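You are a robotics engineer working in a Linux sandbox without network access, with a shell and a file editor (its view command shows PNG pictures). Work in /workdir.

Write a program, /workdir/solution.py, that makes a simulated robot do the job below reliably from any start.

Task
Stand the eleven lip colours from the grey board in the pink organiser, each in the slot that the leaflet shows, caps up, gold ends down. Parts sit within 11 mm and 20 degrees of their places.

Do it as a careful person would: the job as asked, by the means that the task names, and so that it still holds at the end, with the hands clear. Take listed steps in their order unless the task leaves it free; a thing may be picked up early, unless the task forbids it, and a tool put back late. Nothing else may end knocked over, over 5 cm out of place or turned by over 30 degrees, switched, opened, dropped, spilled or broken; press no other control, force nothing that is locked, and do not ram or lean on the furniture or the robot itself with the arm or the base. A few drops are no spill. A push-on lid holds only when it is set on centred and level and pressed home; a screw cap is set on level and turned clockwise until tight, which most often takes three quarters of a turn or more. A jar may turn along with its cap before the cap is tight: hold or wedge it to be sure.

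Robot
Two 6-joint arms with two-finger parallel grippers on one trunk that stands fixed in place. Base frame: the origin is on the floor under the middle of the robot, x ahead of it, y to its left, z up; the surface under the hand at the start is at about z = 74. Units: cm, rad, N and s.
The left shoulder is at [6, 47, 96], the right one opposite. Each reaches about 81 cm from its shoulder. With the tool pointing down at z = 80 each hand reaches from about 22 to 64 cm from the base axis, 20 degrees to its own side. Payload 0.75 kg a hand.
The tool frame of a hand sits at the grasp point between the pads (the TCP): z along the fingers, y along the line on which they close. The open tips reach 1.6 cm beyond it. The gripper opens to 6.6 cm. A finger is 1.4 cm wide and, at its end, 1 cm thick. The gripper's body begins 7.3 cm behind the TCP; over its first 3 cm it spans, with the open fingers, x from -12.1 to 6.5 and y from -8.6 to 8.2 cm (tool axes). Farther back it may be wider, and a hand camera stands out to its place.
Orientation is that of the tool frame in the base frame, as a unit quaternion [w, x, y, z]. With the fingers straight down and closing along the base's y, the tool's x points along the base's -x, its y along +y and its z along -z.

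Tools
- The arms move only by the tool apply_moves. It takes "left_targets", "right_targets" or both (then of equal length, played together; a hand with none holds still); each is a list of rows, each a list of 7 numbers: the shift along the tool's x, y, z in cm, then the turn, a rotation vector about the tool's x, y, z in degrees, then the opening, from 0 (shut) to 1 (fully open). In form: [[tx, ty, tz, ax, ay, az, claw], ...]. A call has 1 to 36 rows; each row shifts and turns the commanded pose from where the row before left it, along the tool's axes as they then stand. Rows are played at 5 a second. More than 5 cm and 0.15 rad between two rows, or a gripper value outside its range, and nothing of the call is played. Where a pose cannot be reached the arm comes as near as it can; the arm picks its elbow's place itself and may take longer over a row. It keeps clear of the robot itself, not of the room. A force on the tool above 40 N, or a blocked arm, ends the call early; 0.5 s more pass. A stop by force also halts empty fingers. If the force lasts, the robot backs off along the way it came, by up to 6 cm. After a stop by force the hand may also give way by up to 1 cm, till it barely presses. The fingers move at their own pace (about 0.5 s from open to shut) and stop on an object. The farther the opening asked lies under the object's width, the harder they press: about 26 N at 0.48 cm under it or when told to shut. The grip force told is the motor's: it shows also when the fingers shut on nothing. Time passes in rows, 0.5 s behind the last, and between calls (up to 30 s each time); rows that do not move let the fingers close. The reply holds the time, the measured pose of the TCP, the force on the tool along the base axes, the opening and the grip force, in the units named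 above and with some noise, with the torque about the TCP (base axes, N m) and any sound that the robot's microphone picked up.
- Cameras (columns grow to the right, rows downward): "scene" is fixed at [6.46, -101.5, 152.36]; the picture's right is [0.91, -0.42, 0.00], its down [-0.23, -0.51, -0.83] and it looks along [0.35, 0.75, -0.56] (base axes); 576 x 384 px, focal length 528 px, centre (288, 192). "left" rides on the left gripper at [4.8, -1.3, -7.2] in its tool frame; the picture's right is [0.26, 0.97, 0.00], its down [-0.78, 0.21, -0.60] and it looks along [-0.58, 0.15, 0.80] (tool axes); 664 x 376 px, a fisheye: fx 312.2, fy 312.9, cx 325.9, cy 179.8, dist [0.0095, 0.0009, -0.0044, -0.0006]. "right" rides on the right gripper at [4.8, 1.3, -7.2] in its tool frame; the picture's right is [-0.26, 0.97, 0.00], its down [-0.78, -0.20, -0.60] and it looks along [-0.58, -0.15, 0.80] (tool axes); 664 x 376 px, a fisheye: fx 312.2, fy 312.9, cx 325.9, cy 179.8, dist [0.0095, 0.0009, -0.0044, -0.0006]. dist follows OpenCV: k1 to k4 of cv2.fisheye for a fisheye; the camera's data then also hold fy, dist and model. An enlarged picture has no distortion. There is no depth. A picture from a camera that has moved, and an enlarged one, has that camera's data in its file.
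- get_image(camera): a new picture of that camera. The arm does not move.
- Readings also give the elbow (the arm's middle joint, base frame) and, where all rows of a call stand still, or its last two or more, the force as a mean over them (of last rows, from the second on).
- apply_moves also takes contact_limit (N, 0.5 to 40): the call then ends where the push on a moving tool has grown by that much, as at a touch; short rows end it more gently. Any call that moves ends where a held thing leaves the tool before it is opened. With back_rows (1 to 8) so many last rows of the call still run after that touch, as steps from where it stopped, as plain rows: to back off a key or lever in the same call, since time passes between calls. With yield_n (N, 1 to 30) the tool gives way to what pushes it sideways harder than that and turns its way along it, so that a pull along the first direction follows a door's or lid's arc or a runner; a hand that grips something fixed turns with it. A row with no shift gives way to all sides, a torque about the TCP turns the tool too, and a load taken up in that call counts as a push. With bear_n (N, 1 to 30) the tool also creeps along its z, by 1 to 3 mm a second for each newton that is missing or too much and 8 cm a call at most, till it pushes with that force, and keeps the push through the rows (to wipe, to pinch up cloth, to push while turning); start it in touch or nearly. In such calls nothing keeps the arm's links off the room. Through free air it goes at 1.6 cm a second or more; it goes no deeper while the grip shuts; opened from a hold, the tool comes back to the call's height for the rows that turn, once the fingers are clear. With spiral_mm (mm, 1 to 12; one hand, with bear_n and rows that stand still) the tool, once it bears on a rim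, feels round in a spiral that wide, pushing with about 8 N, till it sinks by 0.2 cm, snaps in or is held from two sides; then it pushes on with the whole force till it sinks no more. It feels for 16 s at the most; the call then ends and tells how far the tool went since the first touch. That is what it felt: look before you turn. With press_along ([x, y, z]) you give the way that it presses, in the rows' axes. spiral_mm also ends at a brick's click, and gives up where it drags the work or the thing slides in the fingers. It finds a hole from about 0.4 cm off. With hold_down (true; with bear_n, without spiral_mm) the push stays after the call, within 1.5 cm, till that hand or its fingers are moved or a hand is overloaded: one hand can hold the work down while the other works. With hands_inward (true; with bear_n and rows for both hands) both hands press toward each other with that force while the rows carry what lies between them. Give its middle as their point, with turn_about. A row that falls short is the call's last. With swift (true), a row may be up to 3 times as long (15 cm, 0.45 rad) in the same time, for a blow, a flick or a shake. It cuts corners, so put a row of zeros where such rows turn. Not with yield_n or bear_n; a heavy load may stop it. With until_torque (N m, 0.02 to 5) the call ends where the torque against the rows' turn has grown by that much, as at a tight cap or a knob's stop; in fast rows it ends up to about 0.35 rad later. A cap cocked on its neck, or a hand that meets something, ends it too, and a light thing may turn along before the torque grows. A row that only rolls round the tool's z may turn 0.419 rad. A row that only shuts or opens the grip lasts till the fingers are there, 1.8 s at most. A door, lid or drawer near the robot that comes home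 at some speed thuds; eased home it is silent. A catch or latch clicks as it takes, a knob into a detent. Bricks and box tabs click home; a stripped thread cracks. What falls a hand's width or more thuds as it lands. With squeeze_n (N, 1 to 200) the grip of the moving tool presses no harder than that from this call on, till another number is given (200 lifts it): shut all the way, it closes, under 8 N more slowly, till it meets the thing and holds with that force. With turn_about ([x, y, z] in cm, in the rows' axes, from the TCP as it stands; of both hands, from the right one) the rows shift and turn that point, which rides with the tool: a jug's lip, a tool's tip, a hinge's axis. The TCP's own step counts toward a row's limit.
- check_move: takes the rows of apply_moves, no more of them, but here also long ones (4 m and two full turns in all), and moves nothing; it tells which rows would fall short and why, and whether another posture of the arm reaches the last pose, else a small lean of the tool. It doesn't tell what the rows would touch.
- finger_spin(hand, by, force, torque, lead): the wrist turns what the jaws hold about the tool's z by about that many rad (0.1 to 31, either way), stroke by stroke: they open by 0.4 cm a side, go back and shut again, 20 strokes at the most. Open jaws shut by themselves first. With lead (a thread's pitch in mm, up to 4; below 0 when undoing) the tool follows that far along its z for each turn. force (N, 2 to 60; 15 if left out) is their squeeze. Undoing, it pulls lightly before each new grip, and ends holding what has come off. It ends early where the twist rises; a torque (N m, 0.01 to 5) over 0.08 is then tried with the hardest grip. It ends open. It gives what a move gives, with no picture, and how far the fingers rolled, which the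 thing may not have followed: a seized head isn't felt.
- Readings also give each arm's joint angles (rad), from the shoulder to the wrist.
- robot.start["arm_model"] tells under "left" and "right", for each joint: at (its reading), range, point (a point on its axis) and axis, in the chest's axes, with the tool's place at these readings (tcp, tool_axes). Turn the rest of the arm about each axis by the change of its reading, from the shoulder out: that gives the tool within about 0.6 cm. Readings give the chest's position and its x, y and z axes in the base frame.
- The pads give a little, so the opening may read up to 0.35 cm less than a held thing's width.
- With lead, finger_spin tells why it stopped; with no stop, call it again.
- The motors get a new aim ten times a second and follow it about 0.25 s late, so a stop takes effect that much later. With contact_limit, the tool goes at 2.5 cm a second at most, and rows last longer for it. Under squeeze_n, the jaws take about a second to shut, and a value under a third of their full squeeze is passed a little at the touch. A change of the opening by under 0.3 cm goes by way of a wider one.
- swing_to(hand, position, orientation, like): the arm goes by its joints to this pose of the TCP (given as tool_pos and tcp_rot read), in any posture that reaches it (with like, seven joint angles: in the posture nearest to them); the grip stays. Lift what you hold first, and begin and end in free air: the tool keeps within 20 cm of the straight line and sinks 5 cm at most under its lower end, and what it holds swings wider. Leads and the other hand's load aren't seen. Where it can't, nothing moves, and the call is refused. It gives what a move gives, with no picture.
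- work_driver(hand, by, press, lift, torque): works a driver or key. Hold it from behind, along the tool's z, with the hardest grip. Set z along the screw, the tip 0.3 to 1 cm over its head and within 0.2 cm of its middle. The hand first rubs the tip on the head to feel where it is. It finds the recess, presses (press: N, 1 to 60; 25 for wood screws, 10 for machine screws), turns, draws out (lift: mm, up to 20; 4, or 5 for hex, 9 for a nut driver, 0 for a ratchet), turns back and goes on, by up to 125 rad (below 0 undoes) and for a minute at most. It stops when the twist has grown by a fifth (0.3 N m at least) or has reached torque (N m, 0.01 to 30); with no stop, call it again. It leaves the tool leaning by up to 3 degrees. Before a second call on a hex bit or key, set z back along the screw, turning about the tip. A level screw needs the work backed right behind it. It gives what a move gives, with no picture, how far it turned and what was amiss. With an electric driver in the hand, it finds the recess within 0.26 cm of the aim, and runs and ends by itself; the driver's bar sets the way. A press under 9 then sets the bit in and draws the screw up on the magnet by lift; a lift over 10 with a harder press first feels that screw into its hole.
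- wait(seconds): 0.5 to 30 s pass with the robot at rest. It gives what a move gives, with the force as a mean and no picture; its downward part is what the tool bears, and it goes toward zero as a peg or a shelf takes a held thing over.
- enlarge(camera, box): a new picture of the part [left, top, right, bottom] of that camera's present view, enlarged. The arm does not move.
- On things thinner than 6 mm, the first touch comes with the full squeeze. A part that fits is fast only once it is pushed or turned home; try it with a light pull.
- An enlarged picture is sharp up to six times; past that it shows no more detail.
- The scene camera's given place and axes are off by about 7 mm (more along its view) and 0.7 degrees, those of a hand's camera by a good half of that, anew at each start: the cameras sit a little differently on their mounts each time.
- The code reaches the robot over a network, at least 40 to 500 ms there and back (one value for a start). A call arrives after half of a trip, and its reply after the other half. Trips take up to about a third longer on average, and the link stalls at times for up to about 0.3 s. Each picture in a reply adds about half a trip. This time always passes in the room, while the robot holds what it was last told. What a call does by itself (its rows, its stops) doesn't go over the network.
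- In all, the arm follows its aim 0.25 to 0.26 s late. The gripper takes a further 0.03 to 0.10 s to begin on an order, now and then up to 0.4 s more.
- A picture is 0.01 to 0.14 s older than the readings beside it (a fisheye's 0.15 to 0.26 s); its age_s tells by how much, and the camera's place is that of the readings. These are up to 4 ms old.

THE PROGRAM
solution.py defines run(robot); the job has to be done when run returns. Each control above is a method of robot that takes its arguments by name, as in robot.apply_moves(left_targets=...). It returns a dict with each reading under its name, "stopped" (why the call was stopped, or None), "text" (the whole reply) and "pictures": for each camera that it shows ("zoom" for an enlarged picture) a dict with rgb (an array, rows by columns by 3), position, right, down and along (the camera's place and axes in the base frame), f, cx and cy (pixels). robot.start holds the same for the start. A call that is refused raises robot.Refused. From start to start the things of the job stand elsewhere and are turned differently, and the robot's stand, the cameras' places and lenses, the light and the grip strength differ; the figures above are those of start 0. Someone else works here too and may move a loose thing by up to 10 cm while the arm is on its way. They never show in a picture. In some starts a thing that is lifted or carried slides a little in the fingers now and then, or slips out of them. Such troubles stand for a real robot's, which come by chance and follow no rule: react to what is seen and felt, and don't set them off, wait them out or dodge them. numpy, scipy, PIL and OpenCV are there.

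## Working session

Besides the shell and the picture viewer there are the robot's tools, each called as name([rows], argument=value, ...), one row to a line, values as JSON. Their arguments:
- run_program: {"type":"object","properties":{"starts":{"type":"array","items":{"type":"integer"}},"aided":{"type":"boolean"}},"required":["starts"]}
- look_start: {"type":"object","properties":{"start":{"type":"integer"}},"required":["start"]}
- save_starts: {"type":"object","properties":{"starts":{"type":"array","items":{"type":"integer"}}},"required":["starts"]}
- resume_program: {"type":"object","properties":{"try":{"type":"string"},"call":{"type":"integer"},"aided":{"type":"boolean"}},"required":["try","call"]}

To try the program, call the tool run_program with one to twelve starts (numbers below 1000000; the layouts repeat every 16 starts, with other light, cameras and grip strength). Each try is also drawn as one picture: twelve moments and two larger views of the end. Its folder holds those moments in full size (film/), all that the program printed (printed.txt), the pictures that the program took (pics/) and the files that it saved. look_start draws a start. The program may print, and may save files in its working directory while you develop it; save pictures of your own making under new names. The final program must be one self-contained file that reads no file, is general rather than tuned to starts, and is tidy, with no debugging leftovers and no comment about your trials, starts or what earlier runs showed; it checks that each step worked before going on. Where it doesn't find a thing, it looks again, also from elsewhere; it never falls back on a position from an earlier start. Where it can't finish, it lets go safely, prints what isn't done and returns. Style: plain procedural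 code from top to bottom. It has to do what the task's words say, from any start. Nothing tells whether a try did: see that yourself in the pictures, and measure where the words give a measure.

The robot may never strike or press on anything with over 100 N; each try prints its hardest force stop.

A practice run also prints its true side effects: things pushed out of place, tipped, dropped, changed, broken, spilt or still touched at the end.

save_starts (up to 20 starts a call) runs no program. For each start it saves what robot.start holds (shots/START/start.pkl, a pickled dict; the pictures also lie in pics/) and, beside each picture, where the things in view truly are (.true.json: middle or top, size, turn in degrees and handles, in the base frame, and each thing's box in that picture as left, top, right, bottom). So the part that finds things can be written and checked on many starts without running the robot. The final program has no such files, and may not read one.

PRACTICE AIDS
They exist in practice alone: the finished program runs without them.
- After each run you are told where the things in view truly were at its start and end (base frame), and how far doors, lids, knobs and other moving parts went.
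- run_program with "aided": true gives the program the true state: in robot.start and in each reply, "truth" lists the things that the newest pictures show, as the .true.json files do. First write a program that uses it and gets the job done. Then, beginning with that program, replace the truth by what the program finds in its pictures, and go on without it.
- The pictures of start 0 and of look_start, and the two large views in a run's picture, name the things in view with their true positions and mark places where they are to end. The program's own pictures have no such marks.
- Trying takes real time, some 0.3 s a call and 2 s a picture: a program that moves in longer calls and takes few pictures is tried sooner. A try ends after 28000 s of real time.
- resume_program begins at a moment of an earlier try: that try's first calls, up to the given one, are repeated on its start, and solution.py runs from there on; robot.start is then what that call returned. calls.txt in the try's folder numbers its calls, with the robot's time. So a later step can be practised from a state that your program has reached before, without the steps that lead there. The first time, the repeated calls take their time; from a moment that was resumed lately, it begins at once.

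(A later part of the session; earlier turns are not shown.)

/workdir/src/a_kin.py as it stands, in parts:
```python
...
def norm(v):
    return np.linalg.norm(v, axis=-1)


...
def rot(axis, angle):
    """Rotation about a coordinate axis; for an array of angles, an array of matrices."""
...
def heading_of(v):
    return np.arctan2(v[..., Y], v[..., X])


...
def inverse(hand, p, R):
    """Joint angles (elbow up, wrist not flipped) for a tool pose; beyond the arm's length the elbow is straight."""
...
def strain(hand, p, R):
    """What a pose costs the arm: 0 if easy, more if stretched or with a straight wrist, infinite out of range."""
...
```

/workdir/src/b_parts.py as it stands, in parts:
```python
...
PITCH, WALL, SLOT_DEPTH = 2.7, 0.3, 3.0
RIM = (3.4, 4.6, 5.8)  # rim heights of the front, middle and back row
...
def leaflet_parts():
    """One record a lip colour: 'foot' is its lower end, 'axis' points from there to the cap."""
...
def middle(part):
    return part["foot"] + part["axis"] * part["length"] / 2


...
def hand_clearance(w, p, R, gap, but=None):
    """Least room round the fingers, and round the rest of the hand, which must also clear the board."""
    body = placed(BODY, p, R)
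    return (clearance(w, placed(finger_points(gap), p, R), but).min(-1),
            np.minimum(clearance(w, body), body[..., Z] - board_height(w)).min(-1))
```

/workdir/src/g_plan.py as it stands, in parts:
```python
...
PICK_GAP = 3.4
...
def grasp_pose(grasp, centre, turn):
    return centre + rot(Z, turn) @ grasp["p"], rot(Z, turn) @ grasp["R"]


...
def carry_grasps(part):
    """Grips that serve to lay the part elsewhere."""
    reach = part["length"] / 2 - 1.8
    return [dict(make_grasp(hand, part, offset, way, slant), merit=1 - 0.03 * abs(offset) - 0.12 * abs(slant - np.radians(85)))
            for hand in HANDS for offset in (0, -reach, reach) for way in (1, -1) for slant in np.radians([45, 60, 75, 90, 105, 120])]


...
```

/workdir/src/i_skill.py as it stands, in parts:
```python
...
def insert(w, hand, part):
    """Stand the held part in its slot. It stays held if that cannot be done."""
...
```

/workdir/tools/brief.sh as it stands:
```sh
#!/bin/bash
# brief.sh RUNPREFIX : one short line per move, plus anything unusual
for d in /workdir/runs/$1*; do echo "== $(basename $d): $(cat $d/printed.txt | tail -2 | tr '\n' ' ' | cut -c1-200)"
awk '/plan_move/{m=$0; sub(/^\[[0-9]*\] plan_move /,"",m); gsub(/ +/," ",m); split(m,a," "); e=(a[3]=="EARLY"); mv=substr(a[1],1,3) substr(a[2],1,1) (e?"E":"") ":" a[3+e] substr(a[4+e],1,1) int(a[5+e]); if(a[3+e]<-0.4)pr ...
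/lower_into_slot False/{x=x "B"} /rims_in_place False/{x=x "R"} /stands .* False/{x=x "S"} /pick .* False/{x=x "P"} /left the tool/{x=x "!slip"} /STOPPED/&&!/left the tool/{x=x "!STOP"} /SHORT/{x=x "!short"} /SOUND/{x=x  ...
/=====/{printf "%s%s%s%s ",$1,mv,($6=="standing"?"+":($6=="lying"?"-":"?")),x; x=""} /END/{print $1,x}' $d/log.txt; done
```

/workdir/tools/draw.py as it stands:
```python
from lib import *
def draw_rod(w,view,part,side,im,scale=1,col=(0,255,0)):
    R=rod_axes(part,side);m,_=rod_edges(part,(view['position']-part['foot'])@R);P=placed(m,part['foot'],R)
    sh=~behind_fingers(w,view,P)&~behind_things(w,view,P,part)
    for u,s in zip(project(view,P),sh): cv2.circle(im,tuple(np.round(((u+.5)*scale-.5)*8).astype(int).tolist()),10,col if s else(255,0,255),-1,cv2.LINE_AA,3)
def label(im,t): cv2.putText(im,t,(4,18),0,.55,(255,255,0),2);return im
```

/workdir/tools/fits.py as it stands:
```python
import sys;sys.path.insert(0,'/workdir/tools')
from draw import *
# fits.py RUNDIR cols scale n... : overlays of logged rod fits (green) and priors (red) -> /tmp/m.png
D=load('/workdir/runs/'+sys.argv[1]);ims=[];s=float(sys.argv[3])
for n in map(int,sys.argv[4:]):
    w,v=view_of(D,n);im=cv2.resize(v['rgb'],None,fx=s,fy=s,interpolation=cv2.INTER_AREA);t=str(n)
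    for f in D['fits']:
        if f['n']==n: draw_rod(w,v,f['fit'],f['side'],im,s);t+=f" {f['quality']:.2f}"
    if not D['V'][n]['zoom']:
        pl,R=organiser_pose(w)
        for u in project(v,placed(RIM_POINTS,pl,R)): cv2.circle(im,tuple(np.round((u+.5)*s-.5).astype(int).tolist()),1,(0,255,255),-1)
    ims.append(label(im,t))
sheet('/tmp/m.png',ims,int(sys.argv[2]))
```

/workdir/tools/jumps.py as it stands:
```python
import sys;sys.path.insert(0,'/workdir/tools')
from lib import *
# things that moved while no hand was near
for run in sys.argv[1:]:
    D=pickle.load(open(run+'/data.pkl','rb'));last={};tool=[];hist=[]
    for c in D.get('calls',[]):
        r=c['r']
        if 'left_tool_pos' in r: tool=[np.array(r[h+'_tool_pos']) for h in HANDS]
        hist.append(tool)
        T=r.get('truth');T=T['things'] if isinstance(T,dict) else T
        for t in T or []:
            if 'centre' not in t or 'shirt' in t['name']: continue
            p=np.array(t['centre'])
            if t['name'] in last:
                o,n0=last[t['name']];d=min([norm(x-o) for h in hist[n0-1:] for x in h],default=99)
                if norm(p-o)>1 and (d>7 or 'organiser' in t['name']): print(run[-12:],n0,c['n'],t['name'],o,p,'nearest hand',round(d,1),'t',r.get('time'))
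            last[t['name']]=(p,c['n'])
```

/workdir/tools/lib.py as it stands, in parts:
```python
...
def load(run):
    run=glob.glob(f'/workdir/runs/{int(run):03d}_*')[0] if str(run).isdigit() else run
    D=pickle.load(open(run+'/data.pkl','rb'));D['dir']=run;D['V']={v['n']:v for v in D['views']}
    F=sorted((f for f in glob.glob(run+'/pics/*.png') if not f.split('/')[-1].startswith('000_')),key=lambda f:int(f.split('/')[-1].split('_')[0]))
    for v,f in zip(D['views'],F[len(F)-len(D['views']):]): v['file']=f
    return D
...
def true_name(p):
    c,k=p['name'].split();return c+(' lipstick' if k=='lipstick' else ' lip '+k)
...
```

run_program(starts=[3,13,2,12,20,7], aided=true)

```text
start 3: the program ran to its end; ended at 998 s after 431 calls; force stops 0; side effects: none; picture: runs/013_start3/film.png
truly, at the start (base frame, cm): pink stepped organiser middle [53.2, -1.9, 77.7], turned 1.0 degrees; red lip gloss middle [38.0, -17.5, 75.7], turned -96.0 degrees; yellow lip gloss middle [50.8, 24.4, 75.7], turned -83.0 degrees; purple lip gloss middle [37.3, 12.7, 75.7], turned 82.0 degrees; green lip gloss middle [51.2, -11.6, 75.7], turned 95.0 degrees; blue lip tint middle [50.7, -23.2, 75.7], turned -100.0 degrees; orange lip tint middle [36.8, 24.5, 75.7], turned -100.0 degrees; pink lip tint middle [51.3, 12.6, 75.7], turned -92.0 degrees; teal lip tint middle [36.8, -11.5, 75.7], turned -79.0 degrees; black lipstick middle [37.4, 18.5, 75.8], turned -85.0 degrees; white lipstick middle [36.5, -23.8, 75.8], turned 78.0 degrees; brown lipstick middle [50.6, 18.4, 75.8], turned 101.0 degrees; grey felt board middle [43.9, 0.5, 74.4], turned -90.0 degrees; lilac t-shirt middle [54.8, 49.8, 78.8]; white washing basket middle [52.5,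 49.0, 78.5], turned 180.0 degrees; organiser leaflet middle [74.9, 8.4, 87.3], turned -101.0 degrees
truly, at the end (base frame, cm): pink stepped organiser middle [53.2, -1.9, 77.7], turned 1.0 degrees; red lip gloss middle [49.3, 0.9, 82.9], turned -73.0 degrees; yellow lip gloss middle [52.0, 0.8, 82.9], turned -81.0 degrees; purple lip gloss middle [54.6, 1.0, 82.9], turned -102.0 degrees; green lip gloss middle [57.3, 1.0, 82.9], turned -22.0 degrees; blue lip tint middle [49.2, -1.7, 80.8], turned -89.0 degrees; orange lip tint middle [52.0, -1.8, 80.8], turned 1.0 degrees; pink lip tint middle [54.6, -1.7, 80.8], turned 2.0 degrees; teal lip tint middle [57.3, -1.8, 80.8], turned -6.0 degrees; black lipstick middle [49.3, -4.5, 78.9], turned -34.0 degrees; white lipstick middle [51.8, -4.6, 78.9], turned -1.0 degrees; brown lipstick middle [57.3, -4.5, 78.9], turned -9.0 degrees; folded lilac t-shirt middle [46.9, -48.4, 76.9], turned -89.0 degrees; folded lilac t-shirt middle [48.6, -47.9, 74.9], turned -91.0 degrees; white washing basket middle [52.5, 49.0, 78.5], turned 180.0 degrees; lilac t-shirt middle [54.8, 49.8, 78.8]
All eleven lip colours stand in their slots.

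start 13: the program ran to its end; ended at 1005 s after 445 calls; force stops 0; side effects: none; picture: runs/013_start13/film.png
truly, at the start (base frame, cm): pink stepped organiser middle [43.0, -7.9, 77.7], turned -21.0 degrees; red lip gloss middle [46.6, -27.3, 75.7], turned -97.0 degrees; yellow lip gloss middle [60.7, 14.1, 75.7], turned -84.0 degrees; purple lip gloss middle [46.8, 2.9, 75.7], turned 81.0 degrees; green lip gloss middle [60.0, -21.9, 75.7], turned 94.0 degrees; blue lip tint middle [59.1, -33.4, 75.7], turned -101.0 degrees; orange lip tint middle [46.7, 14.7, 75.7], turned -101.0 degrees; pink lip tint middle [60.8, 2.3, 75.7], turned -93.0 degrees; teal lip tint middle [45.6, -21.3, 75.7], turned -80.0 degrees; black lipstick middle [47.2, 8.7, 75.8], turned -86.0 degrees; white lipstick middle [44.9, -33.6, 75.8], turned 77.0 degrees; brown lipstick middle [60.4, 8.1, 75.8], turned 100.0 degrees; grey felt board middle [53.1, -9.5, 74.4], turned -91.0 degrees
truly, at the end (base frame, cm): pink stepped organiser middle [43.1, -7.7, 77.7], turned -22.0 degrees; red lip gloss middle [40.8, -3.0, 82.9], turned -12.0 degrees; yellow lip gloss middle [42.9, -4.7, 82.9], turned 26.0 degrees; purple lip gloss middle [45.3, -5.5, 82.9], turned 6.0 degrees; green lip gloss middle [47.6, -6.5, 82.9], turned 17.0 degrees; blue lip tint middle [39.4, -5.9, 80.8], turned -114.0 degrees; orange lip tint middle [41.9, -6.9, 80.8], turned -112.0 degrees; pink lip tint middle [44.3, -8.0, 80.8], turned -21.0 degrees; teal lip tint middle [46.8, -9.1, 80.8], turned -24.0 degrees; black lipstick middle [38.4, -8.7, 78.9], turned -8.0 degrees; white lipstick middle [40.7, -9.6, 78.9], turned 16.0 degrees; brown lipstick middle [45.7, -11.7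, 78.9], turned -16.0 degrees
All eleven lip colours stand in their slots.

start 2: the program ran to its end; ended at 968 s after 437 calls; force stops 0; side effects: none; picture: runs/013_start2/film.png
truly, at the start (base frame, cm): pink stepped organiser middle [44.4, -7.2, 77.7], turned -42.0 degrees; red lip gloss middle [43.0, -27.2, 75.7], turned -97.0 degrees; yellow lip gloss middle [56.7, 14.4, 75.7], turned -84.0 degrees; purple lip gloss middle [42.9, 3.0, 75.7], turned 81.0 degrees; green lip gloss middle [56.3, -21.6, 75.7], turned 94.0 degrees; blue lip tint middle [55.5, -33.2, 75.7], turned -101.0 degrees; orange lip tint middle [42.7, 14.8, 75.7], turned -101.0 degrees; pink lip tint middle [56.9, 2.6, 75.7], turned -93.0 degrees; teal lip tint middle [41.9, -21.2, 75.7], turned -80.0 degrees; black lipstick middle [43.2, 8.8, 75.8], turned -86.0 degrees; white lipstick middle [41.3, -33.4, 75.8], turned 77.0 degrees; brown lipstick middle [56.4, 8.4, 75.8], turned 100.0 degrees; grey felt board middle [49.3, -9.3, 74.4], turned -91.0 degrees; lilac t-shirt middle [59.7, 39.8, 78.8]; white washing basket middle [57.5, 39.0, 78.5], turned -180.0 degrees
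truly, at the end (base frame, cm): pink stepped organiser middle [44.4, -7.1, 77.7], turned -42.0 degrees; red lip gloss middle [43.2, -2.2, 82.9], turned -82.0 degrees; yellow lip gloss middle [45.2, -4.1, 82.9], turned -73.0 degrees; purple lip gloss middle [47.2, -6.0, 82.9], turned -73.0 degrees; green lip gloss middle [49.2, -7.7, 82.9], turned -20.0 degrees; orange lip tint middle [43.4, -6.1, 80.8], turned -34.0 degrees; pink lip tint middle [56.9, 2.6, 75.7], turned -93.0 degrees; teal lip tint middle [47.3, -9.8, 80.8], turned -35.0 degrees; black lipstick middle [39.7, -6.5, 78.9], turned 19.0 degrees; white lipstick middle [41.5, -8.2, 78.9], turned -2.0 degrees; brown lipstick middle [45.6, -11.9, 78.9], turned -22.0 degrees
Not in the organiser: pink tint

start 12: the program ran to its end; ended at 1374 s after 619 calls; force stops 0; side effects: none; picture: runs/013_start12/film.png
truly, at the start (base frame, cm): pink stepped organiser middle [51.2, -6.9, 77.7], turned 172.0 degrees; red lip gloss middle [38.0, -25.7, 75.7], turned -93.0 degrees; yellow lip gloss middle [49.1, 16.6, 75.7], turned -80.0 degrees; purple lip gloss middle [36.0, 4.4, 75.7], turned 85.0 degrees; green lip gloss middle [50.9, -19.3, 75.7], turned 98.0 degrees; blue lip tint middle [50.9, -31.0, 75.7], turned -97.0 degrees; orange lip tint middle [35.1, 16.2, 75.7], turned -97.0 degrees; pink lip tint middle [50.0, 4.8, 75.7], turned -89.0 degrees; teal lip tint middle [36.5, -19.8, 75.7], turned -76.0 degrees; black lipstick middle [36.0, 10.2, 75.8], turned -82.0 degrees; white lipstick middle [36.7, -32.1, 75.8], turned 81.0 degrees; brown lipstick middle [49.2, 10.6, 75.8], turned 104.0 degrees; grey felt board middle [43.2, -7.5, 74.4], turned -87.0 degrees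; lilac t-shirt middle [54.7, 39.8, 78.8]; white washing basket middle [52.5, 39.0, 78.5], turned -180.0 degrees
truly, at the end (base frame, cm): pink stepped organiser middle [50.9, -6.8, 77.7], turned 173.0 degrees; red lip gloss middle [54.7, -10.0, 82.9], turned -109.0 degrees; yellow lip gloss middle [52.1, -9.7, 82.9], turned -106.0 degrees; purple lip gloss middle [49.2, -9.3, 82.9], turned -118.0 degrees; green lip gloss middle [46.6, -8.8, 82.9], turned -115.0 degrees; blue lip tint middle [55.6, -6.9, 80.9], turned -103.0 degrees; orange lip tint middle [52.0, -7.2, 80.8], turned 170.0 degrees; pink lip tint middle [49.4, -6.9, 80.8], turned 173.0 degrees; teal lip tint middle [46.7, -6.5, 80.8], turned -96.0 degrees; black lipstick middle [55.3, -4.5, 78.9], turned -168.0 degrees; white lipstick middle [52.5, -4.2, 78.9], turned -157.0 degrees; brown lipstick middle [47.0, -3.6, 78.9], turned 172.0 degrees; white washing basket middle [52.5, 39.0, 78.5], turned -180.0 degrees; lilac t-shirt middle [54.7, 39.8, 78.8]; folded lilac t-shirt middle [46.9, -58.4, 76.9], turned -89.0 degrees
Not in the organiser: blue tint

start 20: the program ran to its end; ended at 1068 s after 491 calls; force stops 0; side effects: none; picture: runs/013_start20/film.png
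truly, at the start (base frame, cm): pink stepped organiser middle [41.8, -0.5, 77.7], turned 133.0 degrees; red lip gloss middle [42.7, -21.1, 75.7], turned -98.0 degrees; yellow lip gloss middle [57.4, 20.1, 75.7], turned -85.0 degrees; purple lip gloss middle [43.3, 9.1, 75.7], turned 80.0 degrees; green lip gloss middle [56.1, -15.9, 75.7], turned 93.0 degrees; blue lip tint middle [55.0, -27.4, 75.7], turned -102.0 degrees; orange lip tint middle [43.4, 20.9, 75.7], turned -102.0 degrees; pink lip tint middle [57.3, 8.3, 75.7], turned -94.0 degrees; teal lip tint middle [41.7, -15.1, 75.7], turned -81.0 degrees; black lipstick middle [43.8, 14.9, 75.8], turned -87.0 degrees; white lipstick middle [40.8, -27.3, 75.8], turned 76.0 degrees; brown lipstick middle [57.0, 14.1, 75.8], turned 99.0 degrees; grey felt board middle [49.4, -3.4, 74.4], turned -92.0 degrees
truly, at the end (base frame, cm): pink stepped organiser middle [41.8, -0.5, 77.7], turned 133.0 degrees; red lip gloss middle [42.5, -5.4, 82.9], turned 36.0 degrees; yellow lip gloss middle [40.7, -3.3, 82.9], turned -103.0 degrees; purple lip gloss middle [38.1, -1.8, 82.9], turned 173.0 degrees; green lip gloss middle [37.1, 0.8, 82.9], turned -98.0 degrees; blue lip tint middle [44.4, -3.6, 80.8], turned -147.0 degrees; orange lip tint middle [42.5, -1.6, 80.8], turned -146.0 degrees; pink lip tint middle [40.8, 0.4, 80.8], turned 140.0 degrees; teal lip tint middle [39.3, 2.4, 80.8], turned 141.0 degrees; black lipstick middle [46.5, -1.5, 78.9], turned 160.0 degrees; white lipstick middle [44.7, 0.4, 78.9], turned -169.0 degrees; brown lipstick middle [41.0, 4.4, 78.9], turned 145.0 degrees
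All eleven lip colours stand in their slots.

start 7: the program ran to its end; ended at 1559 s after 688 calls; force stops 0; side effects: none; picture: runs/013_start7/film.png
truly, at the start (base frame, cm): pink stepped organiser middle [48.5, -3.7, 77.7], turned -15.0 degrees; red lip gloss middle [45.5, -19.0, 75.7], turned -97.0 degrees; yellow lip gloss middle [59.1, 22.6, 75.7], turned -84.0 degrees; purple lip gloss middle [45.4, 11.2, 75.7], turned 81.0 degrees; green lip gloss middle [58.8, -13.4, 75.7], turned 94.0 degrees; blue lip tint middle [58.0, -25.0, 75.7], turned -101.0 degrees; orange lip tint middle [45.1, 23.0, 75.7], turned -101.0 degrees; pink lip tint middle [59.3, 10.8, 75.7], turned -93.0 degrees; teal lip tint middle [44.4, -13.0, 75.7], turned -80.0 degrees; black lipstick middle [45.6, 17.0, 75.8], turned -86.0 degrees; white lipstick middle [43.8, -25.3, 75.8], turned 77.0 degrees; grey felt board middle [51.8, -1.1, 74.4], turned -91.0 degrees; white washing basket middle [62.5, 44.0, 78.5], turned 180.0 degrees; lilac t-shirt middle [64.8, 44.8, 78.8]
truly, at the end (base frame, cm): pink stepped organiser middle [48.7, -3.5, 77.7], turned -15.0 degrees; red lip gloss middle [45.5, 0.2, 82.9], turned -63.0 degrees; yellow lip gloss middle [48.0, -0.5, 82.9], turned -76.0 degrees; purple lip gloss middle [50.7, -1.2, 82.9], turned -95.0 degrees; green lip gloss middle [53.3, -1.9, 82.9], turned -14.0 degrees; blue lip tint middle [44.7, -2.4, 80.8], turned -107.0 degrees; orange lip tint middle [47.2, -2.9, 80.8], turned -105.0 degrees; pink lip tint middle [50.0, -3.8, 80.8], turned -15.0 degrees; teal lip tint middle [52.5, -4.5, 80.8], turned -16.0 degrees; black lipstick middle [44.2, -5.0, 78.9], turned -3.0 degrees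; white lipstick middle [46.8, -5.7, 78.9], turned 32.0 degrees; brown lipstick middle [51.9, -7.1, 78.9], turned -16.0 degrees
All eleven lip colours stand in their slots.
```

```bash
cd /workdir && tools/brief.sh 013; python tools/jumps.py runs/013_*
```

```text
== 013_start12: Not in the organiser: blue tint 
[77]redg:0.96r55+ [93]yelg:0.71l105- [116]yelg:0.96r55+ [142]purg:0.96r55+ [164]greg:0.94r65+ [189]teat:0.68r75+ [204]pint:0.52l90- [227]pint:0.6l55+ [255]orat:0.48l55+ [270]blut:0.24r90- [298]blut:0.32l45?SS [381]blal:0.98l55+ [396]whil:0.74r90- [437]whil:0.83l45+B [460]brol:0.99l55+ [619] SS
== 013_start13: All eleven lip colours stand in their slots. 
[78]redg:0.97r65+ [93]yelg:0.34l45- [119]yelg:0.82r55+ [143]purg:0.92r45+ [168]greg:0.96r65+ [193]teat:0.82r65+ [208]pint:-0.09l45- [235]pint:0.63r45+ [251]orat:0.48l105- [277]orat:0.55l55+ [292]blut:0.66r90- [318]blut:0.73r55+ [333]blal:0.83l90- [362]blal:0.98r55+ [387]whil:0.91r45+ [402]brol:0.78l45- [430]brol:0.89r45+ [445] 
== 013_start2: Not in the organiser: pink tint 
[63]greg:0.96r65?!slip [88]greg:0.98r55+ pintE:-0.78l60(giveup) [113]purg:0.97r55+ [129]yelg:0.58l60- [154]yelg:0.9r55+ [178]redg:0.97r55+ [203]teat:0.81r65+ pint:-0.44l45(giveup) [218]orat:0.47l75- [245]orat:0.65r65+ [260]blut:0.64r90- [285]blut:0.71r55+ [289]blal:0.89l90?P [308]blal:0.88l90- [335]blal:0.98r55+ [360]whil:0.91r45+ [375]brol:0.84l60- [399]brol:0.98r55+ pint:-0.49l45(giveup) pint:-0.5l45(giveup) [437] 
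== 013_start20: All eleven lip colours stand in their slots. 
[79]redg:0.93r65+ [94]yelg:0.63l60- [119]yelg:0.94r55+ [143]purg:0.97l55+ [168]greg:0.94r55+ [182]blut:0.2r60- [210]blut:0.3l45+ [238]orat:0.18l65+ [252]pint:0.38l60- [279]pint:0.55l45+ [295]teat:0.51r120- [321]teat:0.61l45+ [331]blal:0.61l65?P [343]blal:0.98l55?P [361]blal:0.9l90- [387]blal:0.98l55+ [402]whil:0.56r90?!slip [421]whil:0.71r45- [447]whil:0.88l45+ [475]brol:0.98l55+ [491] 
== 013_start3: All eleven lip colours stand in their slots. 
[80]greg:0.97r65+ [107]purg:0.95l55+ [121]yelg:0.82l60- [144]yelg:0.96r55+ [170]redg:0.83r75+ [194]teat:0.86r65+ [209]pint:0.54l90- [236]pint:0.61r45+ [251]orat:0.56l120- [275]orat:0.66r45+ [303]blut:0.66r75+ [318]brol:0.89l90- [345]brol:0.98r55+ [371]whil:0.99r55+ [389]blal:0.65l90- [416]blal:0.71r55+ [431] 
== 013_start7: All eleven lip colours stand in their slots. 
[75]greg:0.99r55+ [100]purg:0.96l55+ [114]yelg:0.81l75- [140]yelg:0.97r55+ [162]redg:0.92r75+ [176]teat:0.9r90- [202]teat:0.99r55+ [217]pint:0.52l75- [244]pint:0.64r45+ [268]orat:0.47l65+ [283]blut:0.66r90- [307]blut:0.74r55+ [322]blal:0.86l90- [360]blal:0.94r45+B [461]whil:0.91r45-BBBBBB [558]whil:0.91r45-BBBBBB [630]whil:0.91r45+BBB [646]brol:0.84l75- [673]brol:0.95r45+ [688] 
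/013_start12 418 419 orange lip tint [52.9 -6.4 80.8] [52.  -7.2 80.8] nearest hand 11.6 t 929.1
s/013_start2 288 289 black lipstick [49.  12.1 75.8] [50.9 13.  75.8] nearest hand 8.1 t None
s/013_start3 12 13 red lip gloss [ 38.  -17.5  75.7] [ 46.7 -17.7  75.7] nearest hand 13.6 t 39.1
```

```bash
cd /workdir && cat > tools/final.py <<'E'
import sys;sys.path.insert(0,'/workdir/tools')
from lib import *
# final.py NNN : true offset of each part from its slot at the end (aided runs), and tilt
for d in sorted(glob.glob(f'/workdir/runs/{sys.argv[1]}*')):
    D=pickle.load(open(d+'/data.pkl','rb'));T=D['truth'];o=T['pink stepped organiser'];R=rot(Z,np.radians(o['yaw']));s=[]
    for p in leaflet_parts():
        t=T[true_name(p)];e=(np.array(t['centre'])-o['centre'])@R-[(p['column']-1.5)*PITCH,(p['row']-1)*PITCH,RIM[p['row']]-3+p['length']/2-2.9]
        s.append(f"{p['name'][:3]}:{norm(e):.1f}/{t.get('tilt')}")
    print(d.split('/')[-1],*s)
E
python tools/final.py 013; awk -F'[][]' '($2>=368 && $2<=412) || ($2>=612 && $2<=630)' runs/013_start7/log.txt | grep -v -E "scan|set_gap" | cut -c1-150 | sed 's/ [0-9.]*s$//' | tr -s ' '
```

```text
013_start12 red:0.1/0 yel:0.2/0 pur:0.0/0 gre:0.2/0 blu:0.8/15 ora:0.3/0 pin:0.3/0 tea:0.3/0 bla:0.1/0 whi:0.1/0 bro:0.2/0
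013_start13 red:0.8/12 yel:0.0/0 pur:0.2/0 gre:0.3/0 blu:0.3/0 ora:0.3/0 pin:0.2/0 tea:0.1/0 bla:0.1/0 whi:0.2/0 bro:0.2/0
013_start2 red:0.2/0 yel:0.1/0 pur:0.0/0 gre:0.1/0 blu:0.2/0 ora:0.1/0 pin:16.5/90 tea:0.1/0 bla:0.2/0 whi:0.1/0 bro:0.1/0
013_start20 red:0.1/0 yel:0.1/0 pur:0.9/13 gre:0.2/0 blu:0.2/0 ora:0.2/0 pin:0.1/0 tea:0.3/0 bla:0.1/0 whi:0.1/0 bro:0.1/0
013_start3 red:0.3/0 yel:0.2/0 pur:0.2/0 gre:0.2/0 blu:0.3/0 ora:0.2/0 pin:0.2/0 tea:0.1/0 bla:0.2/0 whi:0.1/0 bro:0.1/0
013_start7 red:0.0/0 yel:0.1/0 pur:0.0/0 gre:0.0/0 blu:0.1/0 ora:0.3/0 pin:0.0/0 tea:0.1/0 bla:0.1/0 whi:0.1/0 bro:0.1/0
[368] pick white lipstick True held
[370] fit_organiser 0.41 [-0.02 0.02 -0. ] 0.13
[370] fit_organiser 0.17 [ 0.39 2.81 -0. ] -4.74
[370] fit_organiser 0.5 [-2.63 0.77 -0. ] 0.33
[370] fit_organiser 0.5 [-2.05 2.48 -0. ] -14.63
[370] fit_organiser 0.0 [0. 0. 0.] 0.0
[370] search_organiser False [47.96 -3.7 74.64 6.03]
[370] fit_organiser 0.41 [-0.02 0.02 -0. ] 0.13
[372] fit_organiser 0.67 [-0.04 0.05 -0. ] -0.04
[372] fit_organiser 0.0 [0. 0. 0.] 0.0
[372] fit_organiser 0.17 [ 3.85 5.4 -0. ] 2.74
[372] fit_organiser 0.13 [-0.7 6.67 -0. ] -4.05
[372] fit_organiser 0.18 [ 2.82 -0.2 -0. ] 1.62
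[372] search_organiser False [47.96 -3.7 74.64 6.03]
[372] fit_organiser 0.64 [-0.04 0.05 -0. ] -0.05
[373] fit_rod white lipstick held 0.72 top [ 0.02 0.05 -0.16] foot [ 0.04 0.03 -0.16] T [-0. -0.04 0.15]
[375] come_to_slot True 0.99 [40. 0.] 1.6
[376] rims_in_place True
[376] fit_organiser 0.0 [0. 0. 0.] 0.0
[377] fit_rod white lipstick held 0.72 top [-0. 0.03 0.01] foot [0. 0. 0.01] T [ 0.01 -0.04 0.06]
[378] nudge 79.94 [-0.04 -0.01 -0.17] [-5.2 -2.6 0.3]
[379] nudge 78.39 [0.24 0.25 0.88] [-8.1 -4.6 6.3]
[380] nudge 78.39 [0.19 0.22 0.87] [-4.4 -4.3 12.8]
[380] lower_into_slot False
[383] fit_organiser 0.48 [ 0.01 -0. -0. ] 0.13
[383] fit_organiser 0.61 [-2.06 2.52 -0. ] -14.63
[383] fit_organiser 0.21 [-2.66 -0.64 0. ] -6.89
[383] fit_organiser 0.0 [0. 0. 0.] 0.0
[383] fit_organiser 0.0 [0. 0. 0.] 0.0
[383] search_organiser False [47.92 -3.65 74.64 6.03]
[383] fit_organiser 0.48 [ 0.01 -0. -0. ] 0.12
[385] fit_organiser 0.49 [-0. 0.02 -0. ] 0.16
[385] fit_organiser 0.0 [0. 0. 0.] 0.0
[385] fit_organiser 0.19 [1.21 3.87 0. ] 2.74
[385] fit_organiser 0.17 [ 0.64 5.13 -0. ] -6.44
[385] fit_organiser 0.28 [ 1.86 6.6 -0. ] -7.33
[385] search_organiser False [47.92 -3.65 74.64 6.03]
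[385] fit_organiser 0.49 [-0. 0.02 -0. ] 0.16
[387] fit_organiser 0.69 [ 0.02 0.02 -0. ] -0.08
[387] fit_organiser 0.69 [-0.06 -0.02 -0. ] 0.3
[387] fit_organiser 0.18 [ 2.75 -1.1 -0.01] -1.6
[387] fit_organiser 0.0 [0. 0. 0.] 0.0
[387] fit_organiser 0.2 [-3.12 4.88 -0. ] -2.11
[387] search_organiser True [47.94 -3.62 74.64 6.03]
[388] fit_rod white lipstick held 0.79 top [ 0. 0.01 -0.02] foot [-0. -0.02 -0.02] T [ 0.02 -0.08 0.07]
[390] come_to_slot True 0.99 [40. 0.] 1.6
[391] rims_in_place True
[391] fit_organiser 0.0 [0. 0. 0.] 0.0
[392] fit_rod white lipstick held 0.71 top [-0. -0.01 -0.02] foot [ 0.02 0.03 -0.02] T [ 0. -0.08 0.04]
[393] nudge 79.94 [0.29 0.21 0.11] [-6.1 -2.9 0.9]
[394] nudge 79.74 [ 0.01 -0.05 -0.06] [ 5. 3.4 -0.6]
[395] nudge 78.39 [0.11 0.19 0.92] [-7.5 -5.7 6.9]
[396] nudge 78.39 [0.22 0.42 0.92] [-5.1 -3.4 8.8]
[396] lower_into_slot False
[399] fit_organiser 0.41 [ 0. 0.01 -0. ] 0.33
[399] fit_organiser 0.54 [-2.58 0.81 -0. ] 0.11
[399] fit_organiser 0.22 [ 4.01 4.51 -0. ] -7.68
[399] fit_organiser 0.0 [0. 0. 0.] 0.0
[399] fit_organiser 0.55 [-2.02 2.53 -0. ] -14.54
[399] search_organiser False [47.94 -3.62 74.64 6.03]
[399] fit_organiser 0.41 [-0. 0.02 -0. ] 0.34
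[401] fit_organiser 0.57 [-0.01 0.03 -0. ] 0.11
[401] fit_organiser 0.0 [0. 0. 0.] 0.0
[401] fit_organiser 0.19 [0.9 3.87 0. ] -4.62
[401] fit_organiser 0.32 [ 2.77 6.78 -0. ] -16.38
[401] fit_organiser 0.21 [ 1.74 7.36 -0. ] -6.21
[401] search_organiser False [47.94 -3.62 74.64 6.03]
[401] fit_organiser 0.57 [-0.01 0.03 -0. ] 0.11
[402] fit_rod white lipstick held 0.74 top [ 0. 0.01 -0.04] foot [-0.01 -0.01 -0.04] T [ 0.07 -0.15 0.07]
[404] come_to_slot True 0.99 [40. 0.] 1.6
[405] fit_organiser 0.0 [0. 0. 0.] 0.0
[406] fit_rod white lipstick held 0.68 top [-0. 0.01 0.02] foot [-0.01 0. 0.02] T [-0.02 -0.14 0.05]
[407] nudge 79.94 [ 0.22 -0. 0.12] [-5. -2.9 -0.3]
[408] nudge 79.74 [-0.07 0.09 -0.12] [1. 0.1 0.3]
[409] nudge 79.59 [-0.11 0.07 -0.02] [-0.1 0.5 0.6]
[410] nudge 79.49 [0.09 0.1 0.04] [-5.2 -3.7 0.6]
[411] nudge 78.39 [0.16 0.21 0.93] [-6.7 -5.3 6.6]
[412] nudge 78.39 [0.16 0.35 0.95] [-6.1 -5.8 14.1]
[412] lower_into_slot False
[613] fit_organiser 0.37 [-0.01 0.03 -0. ] -0.06
[613] fit_organiser 0.17 [ 4.65 -0.71 0. ] -5.94
[613] fit_organiser 0.0 [0. 0. 0.] 0.0
[613] fit_organiser 0.07 [ 0.08 -0.07 -0. ] 0.01
[613] fit_organiser 0.0 [0. 0. 0.] 0.0
[613] search_organiser False [45.63 -2.89 74.64 6.03]
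[613] fit_organiser 0.37 [-0.01 0.03 -0. ] -0.07
[615] fit_organiser 0.45 [0.01 0.03 0. ] -0.02
[615] fit_organiser 0.15 [0.63 4.58 0. ] 8.14
[615] fit_organiser 0.17 [-1.19 4.33 -0. ] 2.33
[615] fit_organiser 0.12 [1.67 2.97 0. ] 0.11
[615] fit_organiser 0.19 [ 1.53 3.14 -0. ] 9.14
[615] search_organiser False [45.63 -2.89 74.64 6.03]
[615] fit_organiser 0.45 [0.01 0.03 0. ] -0.02
[617] fit_organiser 0.45 [ 0.05 0.04 -0. ] -0.04
[617] fit_organiser 0.0 [0. 0. 0.] 0.0
[617] fit_organiser 0.65 [ 0.06 0.06 -0. ] 0.15
[617] fit_organiser 0.07 [0.21 3.25 0. ] -0.81
[617] fit_organiser 0.11 [4.17 3.18 0. ] 0.72
[617] search_organiser True [48.26 -3.54 74.64 6.02]
[618] fit_rod white lipstick held 0.73 top [-0. -0.01 0.63] foot [-0.05 0.12 0.64] T [-0.05 -0.11 0.15]
[620] come_to_slot True 0.78 [50. 6.] 1.3
[621] fit_organiser 0.0 [0. 0. 0.] 0.0
[622] fit_rod white lipstick held 0.73 top [0. 0.01 0.02] foot [0.01 0.03 0.02] T [ 0.02 -0.1 0.15]
[623] nudge 79.94 [-0.01 0.04 -0.03] [-7. -3.1 0.5]
[624] nudge 78.39 [-0.11 -0.06 -0.03] [-5.7 -3.1 1.3]
[625] nudge 77.54 [-0.17 -0.02 -0.05] [-3.4 -3. 0.3]
[626] nudge 76.74 [-0.07 -0.07 -0.28] [-6.5 -4.1 1.1]
[627] fit_rod white lipstick held 0.75 top [-0. 0.01 0. ] foot [-0. -0.04 0. ] T [-0.04 -0.09 0.07]
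[627] lower_into_slot True
[630] fit_rod white lipstick standing 0.68 top [ 0.04 0.08 -0.04] foot [ 0.16 0.08 -0.04] T [ 0.02 -0.11 0.01]
[630] stands white lipstick True
[630] make_move ===== white lipstick standing
[630] plan_move brown lipstick 0.84 left 75.0 [ 45.25 13.1 210. ]
```

```bash
cd /workdir && grep -E "search_organiser True|come_to_slot|nudge 78.39" runs/013_start7/log.txt | awk -F'[][]' '$2>322' | cut -c1-70 | tr -s ' ' | awk '{k=$2; if(k=="nudge"&&last=="nudge"){last="";next}; last=k; printf "%s | ", $0; if(k=="nudge")print ""}'; python tools/fits.py 013_start7 3 0.9 370 372 376 383 387 613 ; cp /tmp/m.png /tmp/m1.png;  python tools/fits.py 013_start7 4 0.7 377 392 622 627
```

```text
[336] come_to_slot True 1.0 [10. 0.] 1.6 0.0s | [348] come_to_slot True 1.0 [10. 0.] 1.6 0.0s | [354] nudge 78.39 [ 0.1 -0.02 0.03] [-3.5 -2.4 0.4] 0.0s | 
[375] come_to_slot True 0.99 [40. 0.] 1.6 0.0s | [379] nudge 78.39 [0.24 0.25 0.88] [-8.1 -4.6 6.3] 0.0s | 
[387] search_organiser True [47.94 -3.62 74.64 6.03] 5.6s | [390] come_to_slot True 0.99 [40. 0.] 1.6 0.0s | [395] nudge 78.39 [0.11 0.19 0.92] [-7.5 -5.7 6.9] 0.0s | 
[404] come_to_slot True 0.99 [40. 0.] 1.6 0.0s | [411] nudge 78.39 [0.16 0.21 0.93] [-6.7 -5.3 6.6] 0.0s | 
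[415] search_organiser True [47.94 -3.63 74.64 -0.25] 4.7s | [418] come_to_slot True 0.99 [40. 0.] 1.6 0.0s | [425] nudge 78.39 [0.25 0.28 0.83] [-6. -6. 5.4] 0.0s | 
[429] search_organiser True [47.98 -3.67 74.64 6.03] 4.1s | [432] come_to_slot True 0.99 [40. 0.] 1.6 0.0s | [437] nudge 78.39 [0.18 0.17 0.8 ] [-5.3 -3.1 5.2] 0.0s | 
[446] come_to_slot True 0.99 [40. 0.] 1.6 0.0s | [453] nudge 78.39 [0.19 0.19 0.9 ] [-4. -3.1 5.4] 0.0s | 
[471] search_organiser True [48.03 -3.67 74.64 6.03] 3.4s | [474] come_to_slot True 0.99 [40. 0.] 1.6 0.0s | [478] nudge 78.39 [0.14 0.39 1.05] [-9.3 -5.3 9.7] 0.0s | 
[484] search_organiser True [48.03 -3.64 74.64 6.03] 4.4s | [487] come_to_slot True 0.99 [40. 0.] 1.6 0.0s | [494] nudge 78.39 [0.11 0.27 1.06] [-8.4 -5.2 8.2] 0.0s | 
[501] come_to_slot True 0.99 [40. 0.] 1.6 0.0s | [506] nudge 78.39 [0.1 0.34 1.21] [-9.2 -6. 8.9] 0.0s | 
[515] come_to_slot True 0.98 [40. 0.] 1.6 0.0s | [520] nudge 78.39 [0.17 0.28 0.97] [-7.8 -4.2 8.1] 0.0s | 
[528] search_organiser True [48.19 -3.56 74.64 6.03] 4.7s | [531] come_to_slot True 0.99 [40. 0.] 1.6 0.0s | [535] nudge 78.39 [0.3 0.41 1.11] [-8.1 -5.8 9.7] 0.0s | 
[544] come_to_slot True 0.99 [40. 0.] 1.6 0.0s | [550] nudge 78.39 [0.18 0.39 1.09] [-5.2 -3.8 7.1] 0.0s | 
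[573] come_to_slot True 0.87 [40. 0.] 1.6 0.0s | [578] nudge 78.39 [0.1 0.46 1.14] [-6.2 -3.7 7.9] 0.0s | 
[585] come_to_slot True 0.88 [40. 0.] 1.6 0.0s | [592] nudge 78.39 [0.15 0.15 1.11] [-8.9 -5.8 9.6] 0.0s | 
[596] search_organiser True [45.63 -2.89 74.64 6.03] 5.3s | [599] come_to_slot True 0.89 [40. 0.] 1.6 0.0s | [609] nudge 78.39 [1.07 0.76 4.05] [-8.7 -5.6 30.3] 0.0s | 
[617] search_organiser True [48.26 -3.54 74.64 6.02] 5.1s | [620] come_to_slot True 0.78 [50. 6.] 1.3 0.0s | [624] nudge 78.39 [-0.11 -0.06 -0.03] [-5.7 -3.1 1.3] 0.0s | 
[657] search_organiser True [48.26 -3.57 74.64 6.03] 4.3s | [660] come_to_slot True 1.0 [0. 0.] 1.6 0.0s | [667] nudge 78.39 [ 0.01 0.01 -0.01] [-5.1 -2.6 0.4] 0.0s | 
```

View /tmp/m1.png

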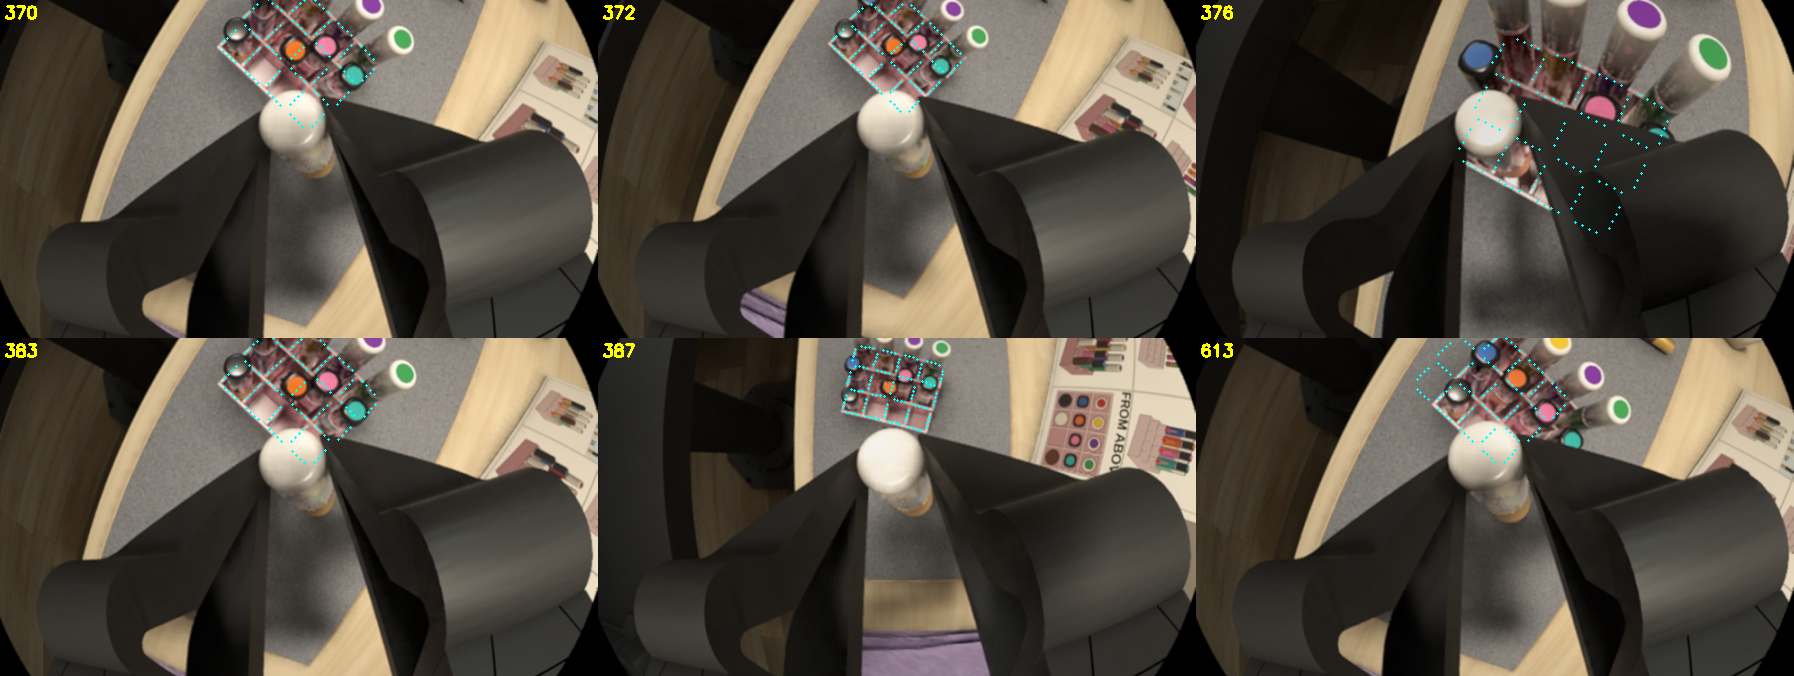

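View /tmp/m.png

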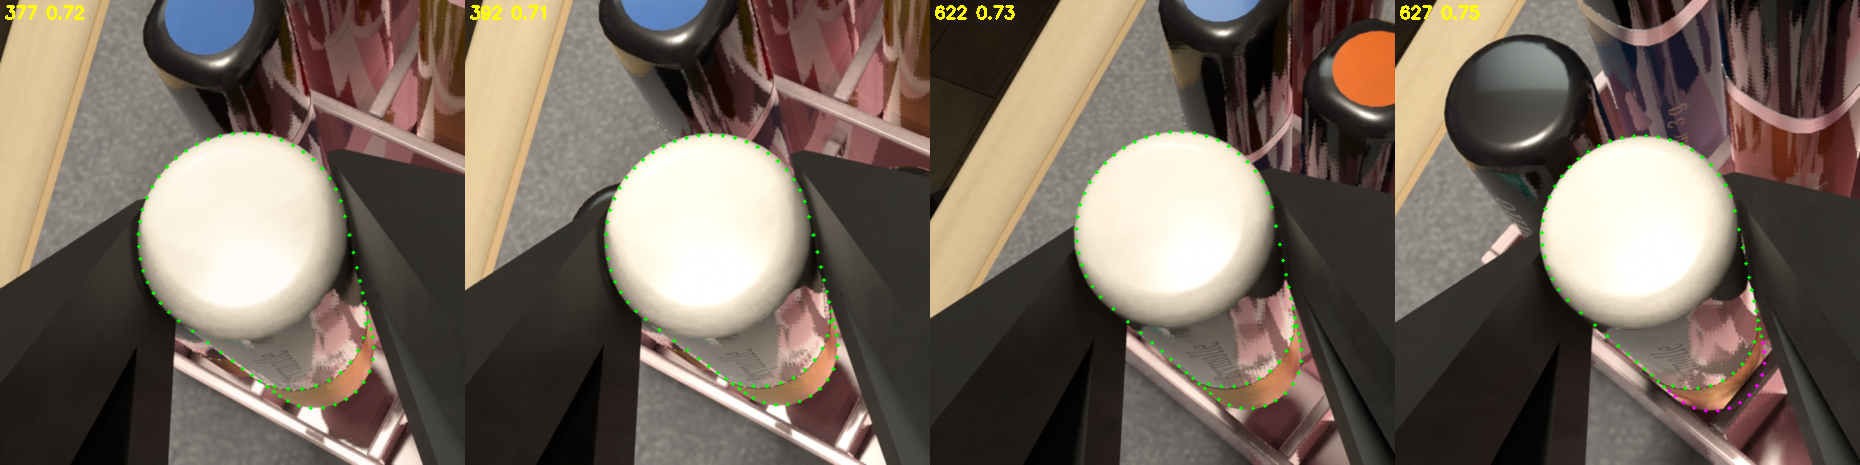

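```bash
cd /workdir
cat tools/offplan.py; cat > /tmp/p2.py <<'E'
import sys;sys.path.insert(0,'/workdir/tools')
from lib import *
D=load('/workdir/runs/013_start2')
for n in (50,400):
    w=D['V'][min(D['V'],key=lambda m:abs(m-n))]['w']
    if n==50: w=D['V'][min(m for m in D['V'] if m>56)]['w']
    part=[p for p in w['parts'] if p['name']=='pink tint'][0];print(middle(part),np.degrees(heading_of(part['axis'])))
    rows=[]
    for g in carry_grasps(part):
        p,R=grasp_pose(g,middle(part),heading_of(part['axis']));h=g['hand']
        f,b=hand_clearance(w,p,R,PICK_GAP,part);q=inverse(h,p,R)
        rows.append((q[2],h,round(np.degrees(g['slant'])),g['p'][0].round(1),np.sign(g['R'][0,0]),strain(h,p,R),f.round(2),b.round(2),q))
    for r in sorted(rows,key=lambda r:-r[0])[:7]: print(*r[1:])
E
python /tmp/p2.py
```

```text
import sys;sys.path.insert(0,'/workdir/tools')
from lib import *
def true_name(p):
    c,k=p['name'].split();return c+(' lipstick' if k=='lipstick' else ' lip '+k)
def truth_world(T):
    w=dict(parts=leaflet_parts(),estimate=np.zeros(28))
    o=T['pink stepped organiser'];w['estimate'][24:28]=[*o['centre'][:2],74.8,np.radians(o['yaw'])]
    b=T['grey felt board'];w['board']=np.array([*b['centre'][:2],np.radians(b['yaw']+90)])
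    for p in w['parts']:
        t=T[true_name(p)]
        p['axis']=heading(np.radians(t['yaw']+90));p['foot']=np.array(t['centre'])-p['axis']*p['length']/2;p['state']='lying'
    return w
def things_of(s):
    T={'brown lipstick':dict(centre=[58.7,16.6,75.8],yaw=100)}
    for c in('scene','left','right'):
        for t in json.load(open(f'/workdir/shots/{s%16}/pics/000_{c}.true.json'))['things']: T[t['name']]=t
    return T
def lay(part,m):
    c,t=m['place'];part.update(axis=heading(t),foot=c-heading(t)*part['length']/2);return f" {m['grasp']['hand'][0]}{m['merit']:.1f}>"
if __name__=='__main__':
  for s in map(int,sys.argv[1:]):
    w=truth_world(things_of(s));out=[];t0=time.time();n=0
    for row in(2,1,0):
      for part in row_order(w,[p for p in w['parts'] if p['row']==row]):
        later=with_standing(w,[part])
        for o in w['parts']:
            if o is not part and o['state']=='lying' and shut_in(w,later,o):
                m=plan_move(w,o,with_standing(w,[p for p in w['parts'] if p['row']>o['row'] or p is part]))
                out.append('EARLY '+o['name'][:3]+(lay(o,m) if 'place' in m else ' NONE'));n+=1
        txt=part['name'][:3]+'['
        for k in range(4):
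            m=plan_move(w,part)
            if 'grasp' not in m: txt+='NONE';break
            if m['place'] is None:
                g=m['grasp'];pl=plan_insertion(w,g['hand'],g['held'])
                txt+=f" {g['hand'][0].upper()}{m['merit']:.1f} s{np.degrees(g['slant']):.0f} b{np.degrees(pl['bearing']):.0f} l{np.degrees(pl['lean']):.0f} d{pl['depth']}";break
            txt+=lay(part,m);n+=1
        out.append(txt.replace('[ ','[')+']');part.update(stood(w,part))
    print(s,f'{time.time()-t0:.0f}s n={n}',' '.join(out).replace(' l0','').replace(' d1.6','').replace('0.','.'),flush=True)
[57.47  2.63 75.68] -3.9564774674032965
left 45 -3.6 -1.0 0.0 0.72 -0.8 [ 0.91  1.04  1.06 -0.96  0.7   1.49]
left 45 -1.0 -1.0 0.022282672515650526 0.96 -0.02 [ 0.87  1.11  0.91 -0.88  0.72  1.37]
left 120 -3.2 1.0 0.07550739552890323 0.84 0.72 [ 0.85  1.11  0.79 -0.46  0.9  -2.13]
left 60 -3.2 -1.0 0.07550739552890323 0.88 1.07 [ 0.85  1.11  0.79 -0.46  0.9   1.01]
left 45 1.6 -1.0 inf 1.46 0.94 [ 0.84  1.21  0.7  -0.78  0.77  1.22]
left 120 -0.6 1.0 inf 1.13 0.86 [ 0.82  1.25  0.52 -0.41  1.02 -2.24]
left 60 -0.6 -1.0 inf 1.41 1.36 [ 0.82  1.25  0.52 -0.41  1.02  0.9 ]
[57.47  2.63 75.68] -3.9564774674032965
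left 45 -3.6 -1.0 0.0 2.3 -0.81 [ 0.91  1.04  1.06 -0.96  0.7   1.49]
left 45 -1.0 -1.0 0.022282672515650526 3.92 -0.06 [ 0.87  1.11  0.91 -0.88  0.72  1.37]
left 120 -3.2 1.0 0.07550739552890323 2.66 -0.15 [ 0.85  1.11  0.79 -0.46  0.9  -2.13]
left 60 -3.2 -1.0 0.07550739552890323 3.08 -0.05 [ 0.85  1.11  0.79 -0.46  0.9   1.01]
left 45 1.6 -1.0 inf 5.54 0.83 [ 0.84  1.21  0.7  -0.78  0.77  1.22]
left 120 -0.6 1.0 inf 4.28 0.1 [ 0.82  1.25  0.52 -0.41  1.02 -2.24]
left 60 -0.6 -1.0 inf 4.7 0.42 [ 0.82  1.25  0.52 -0.41  1.02  0.9 ]
```

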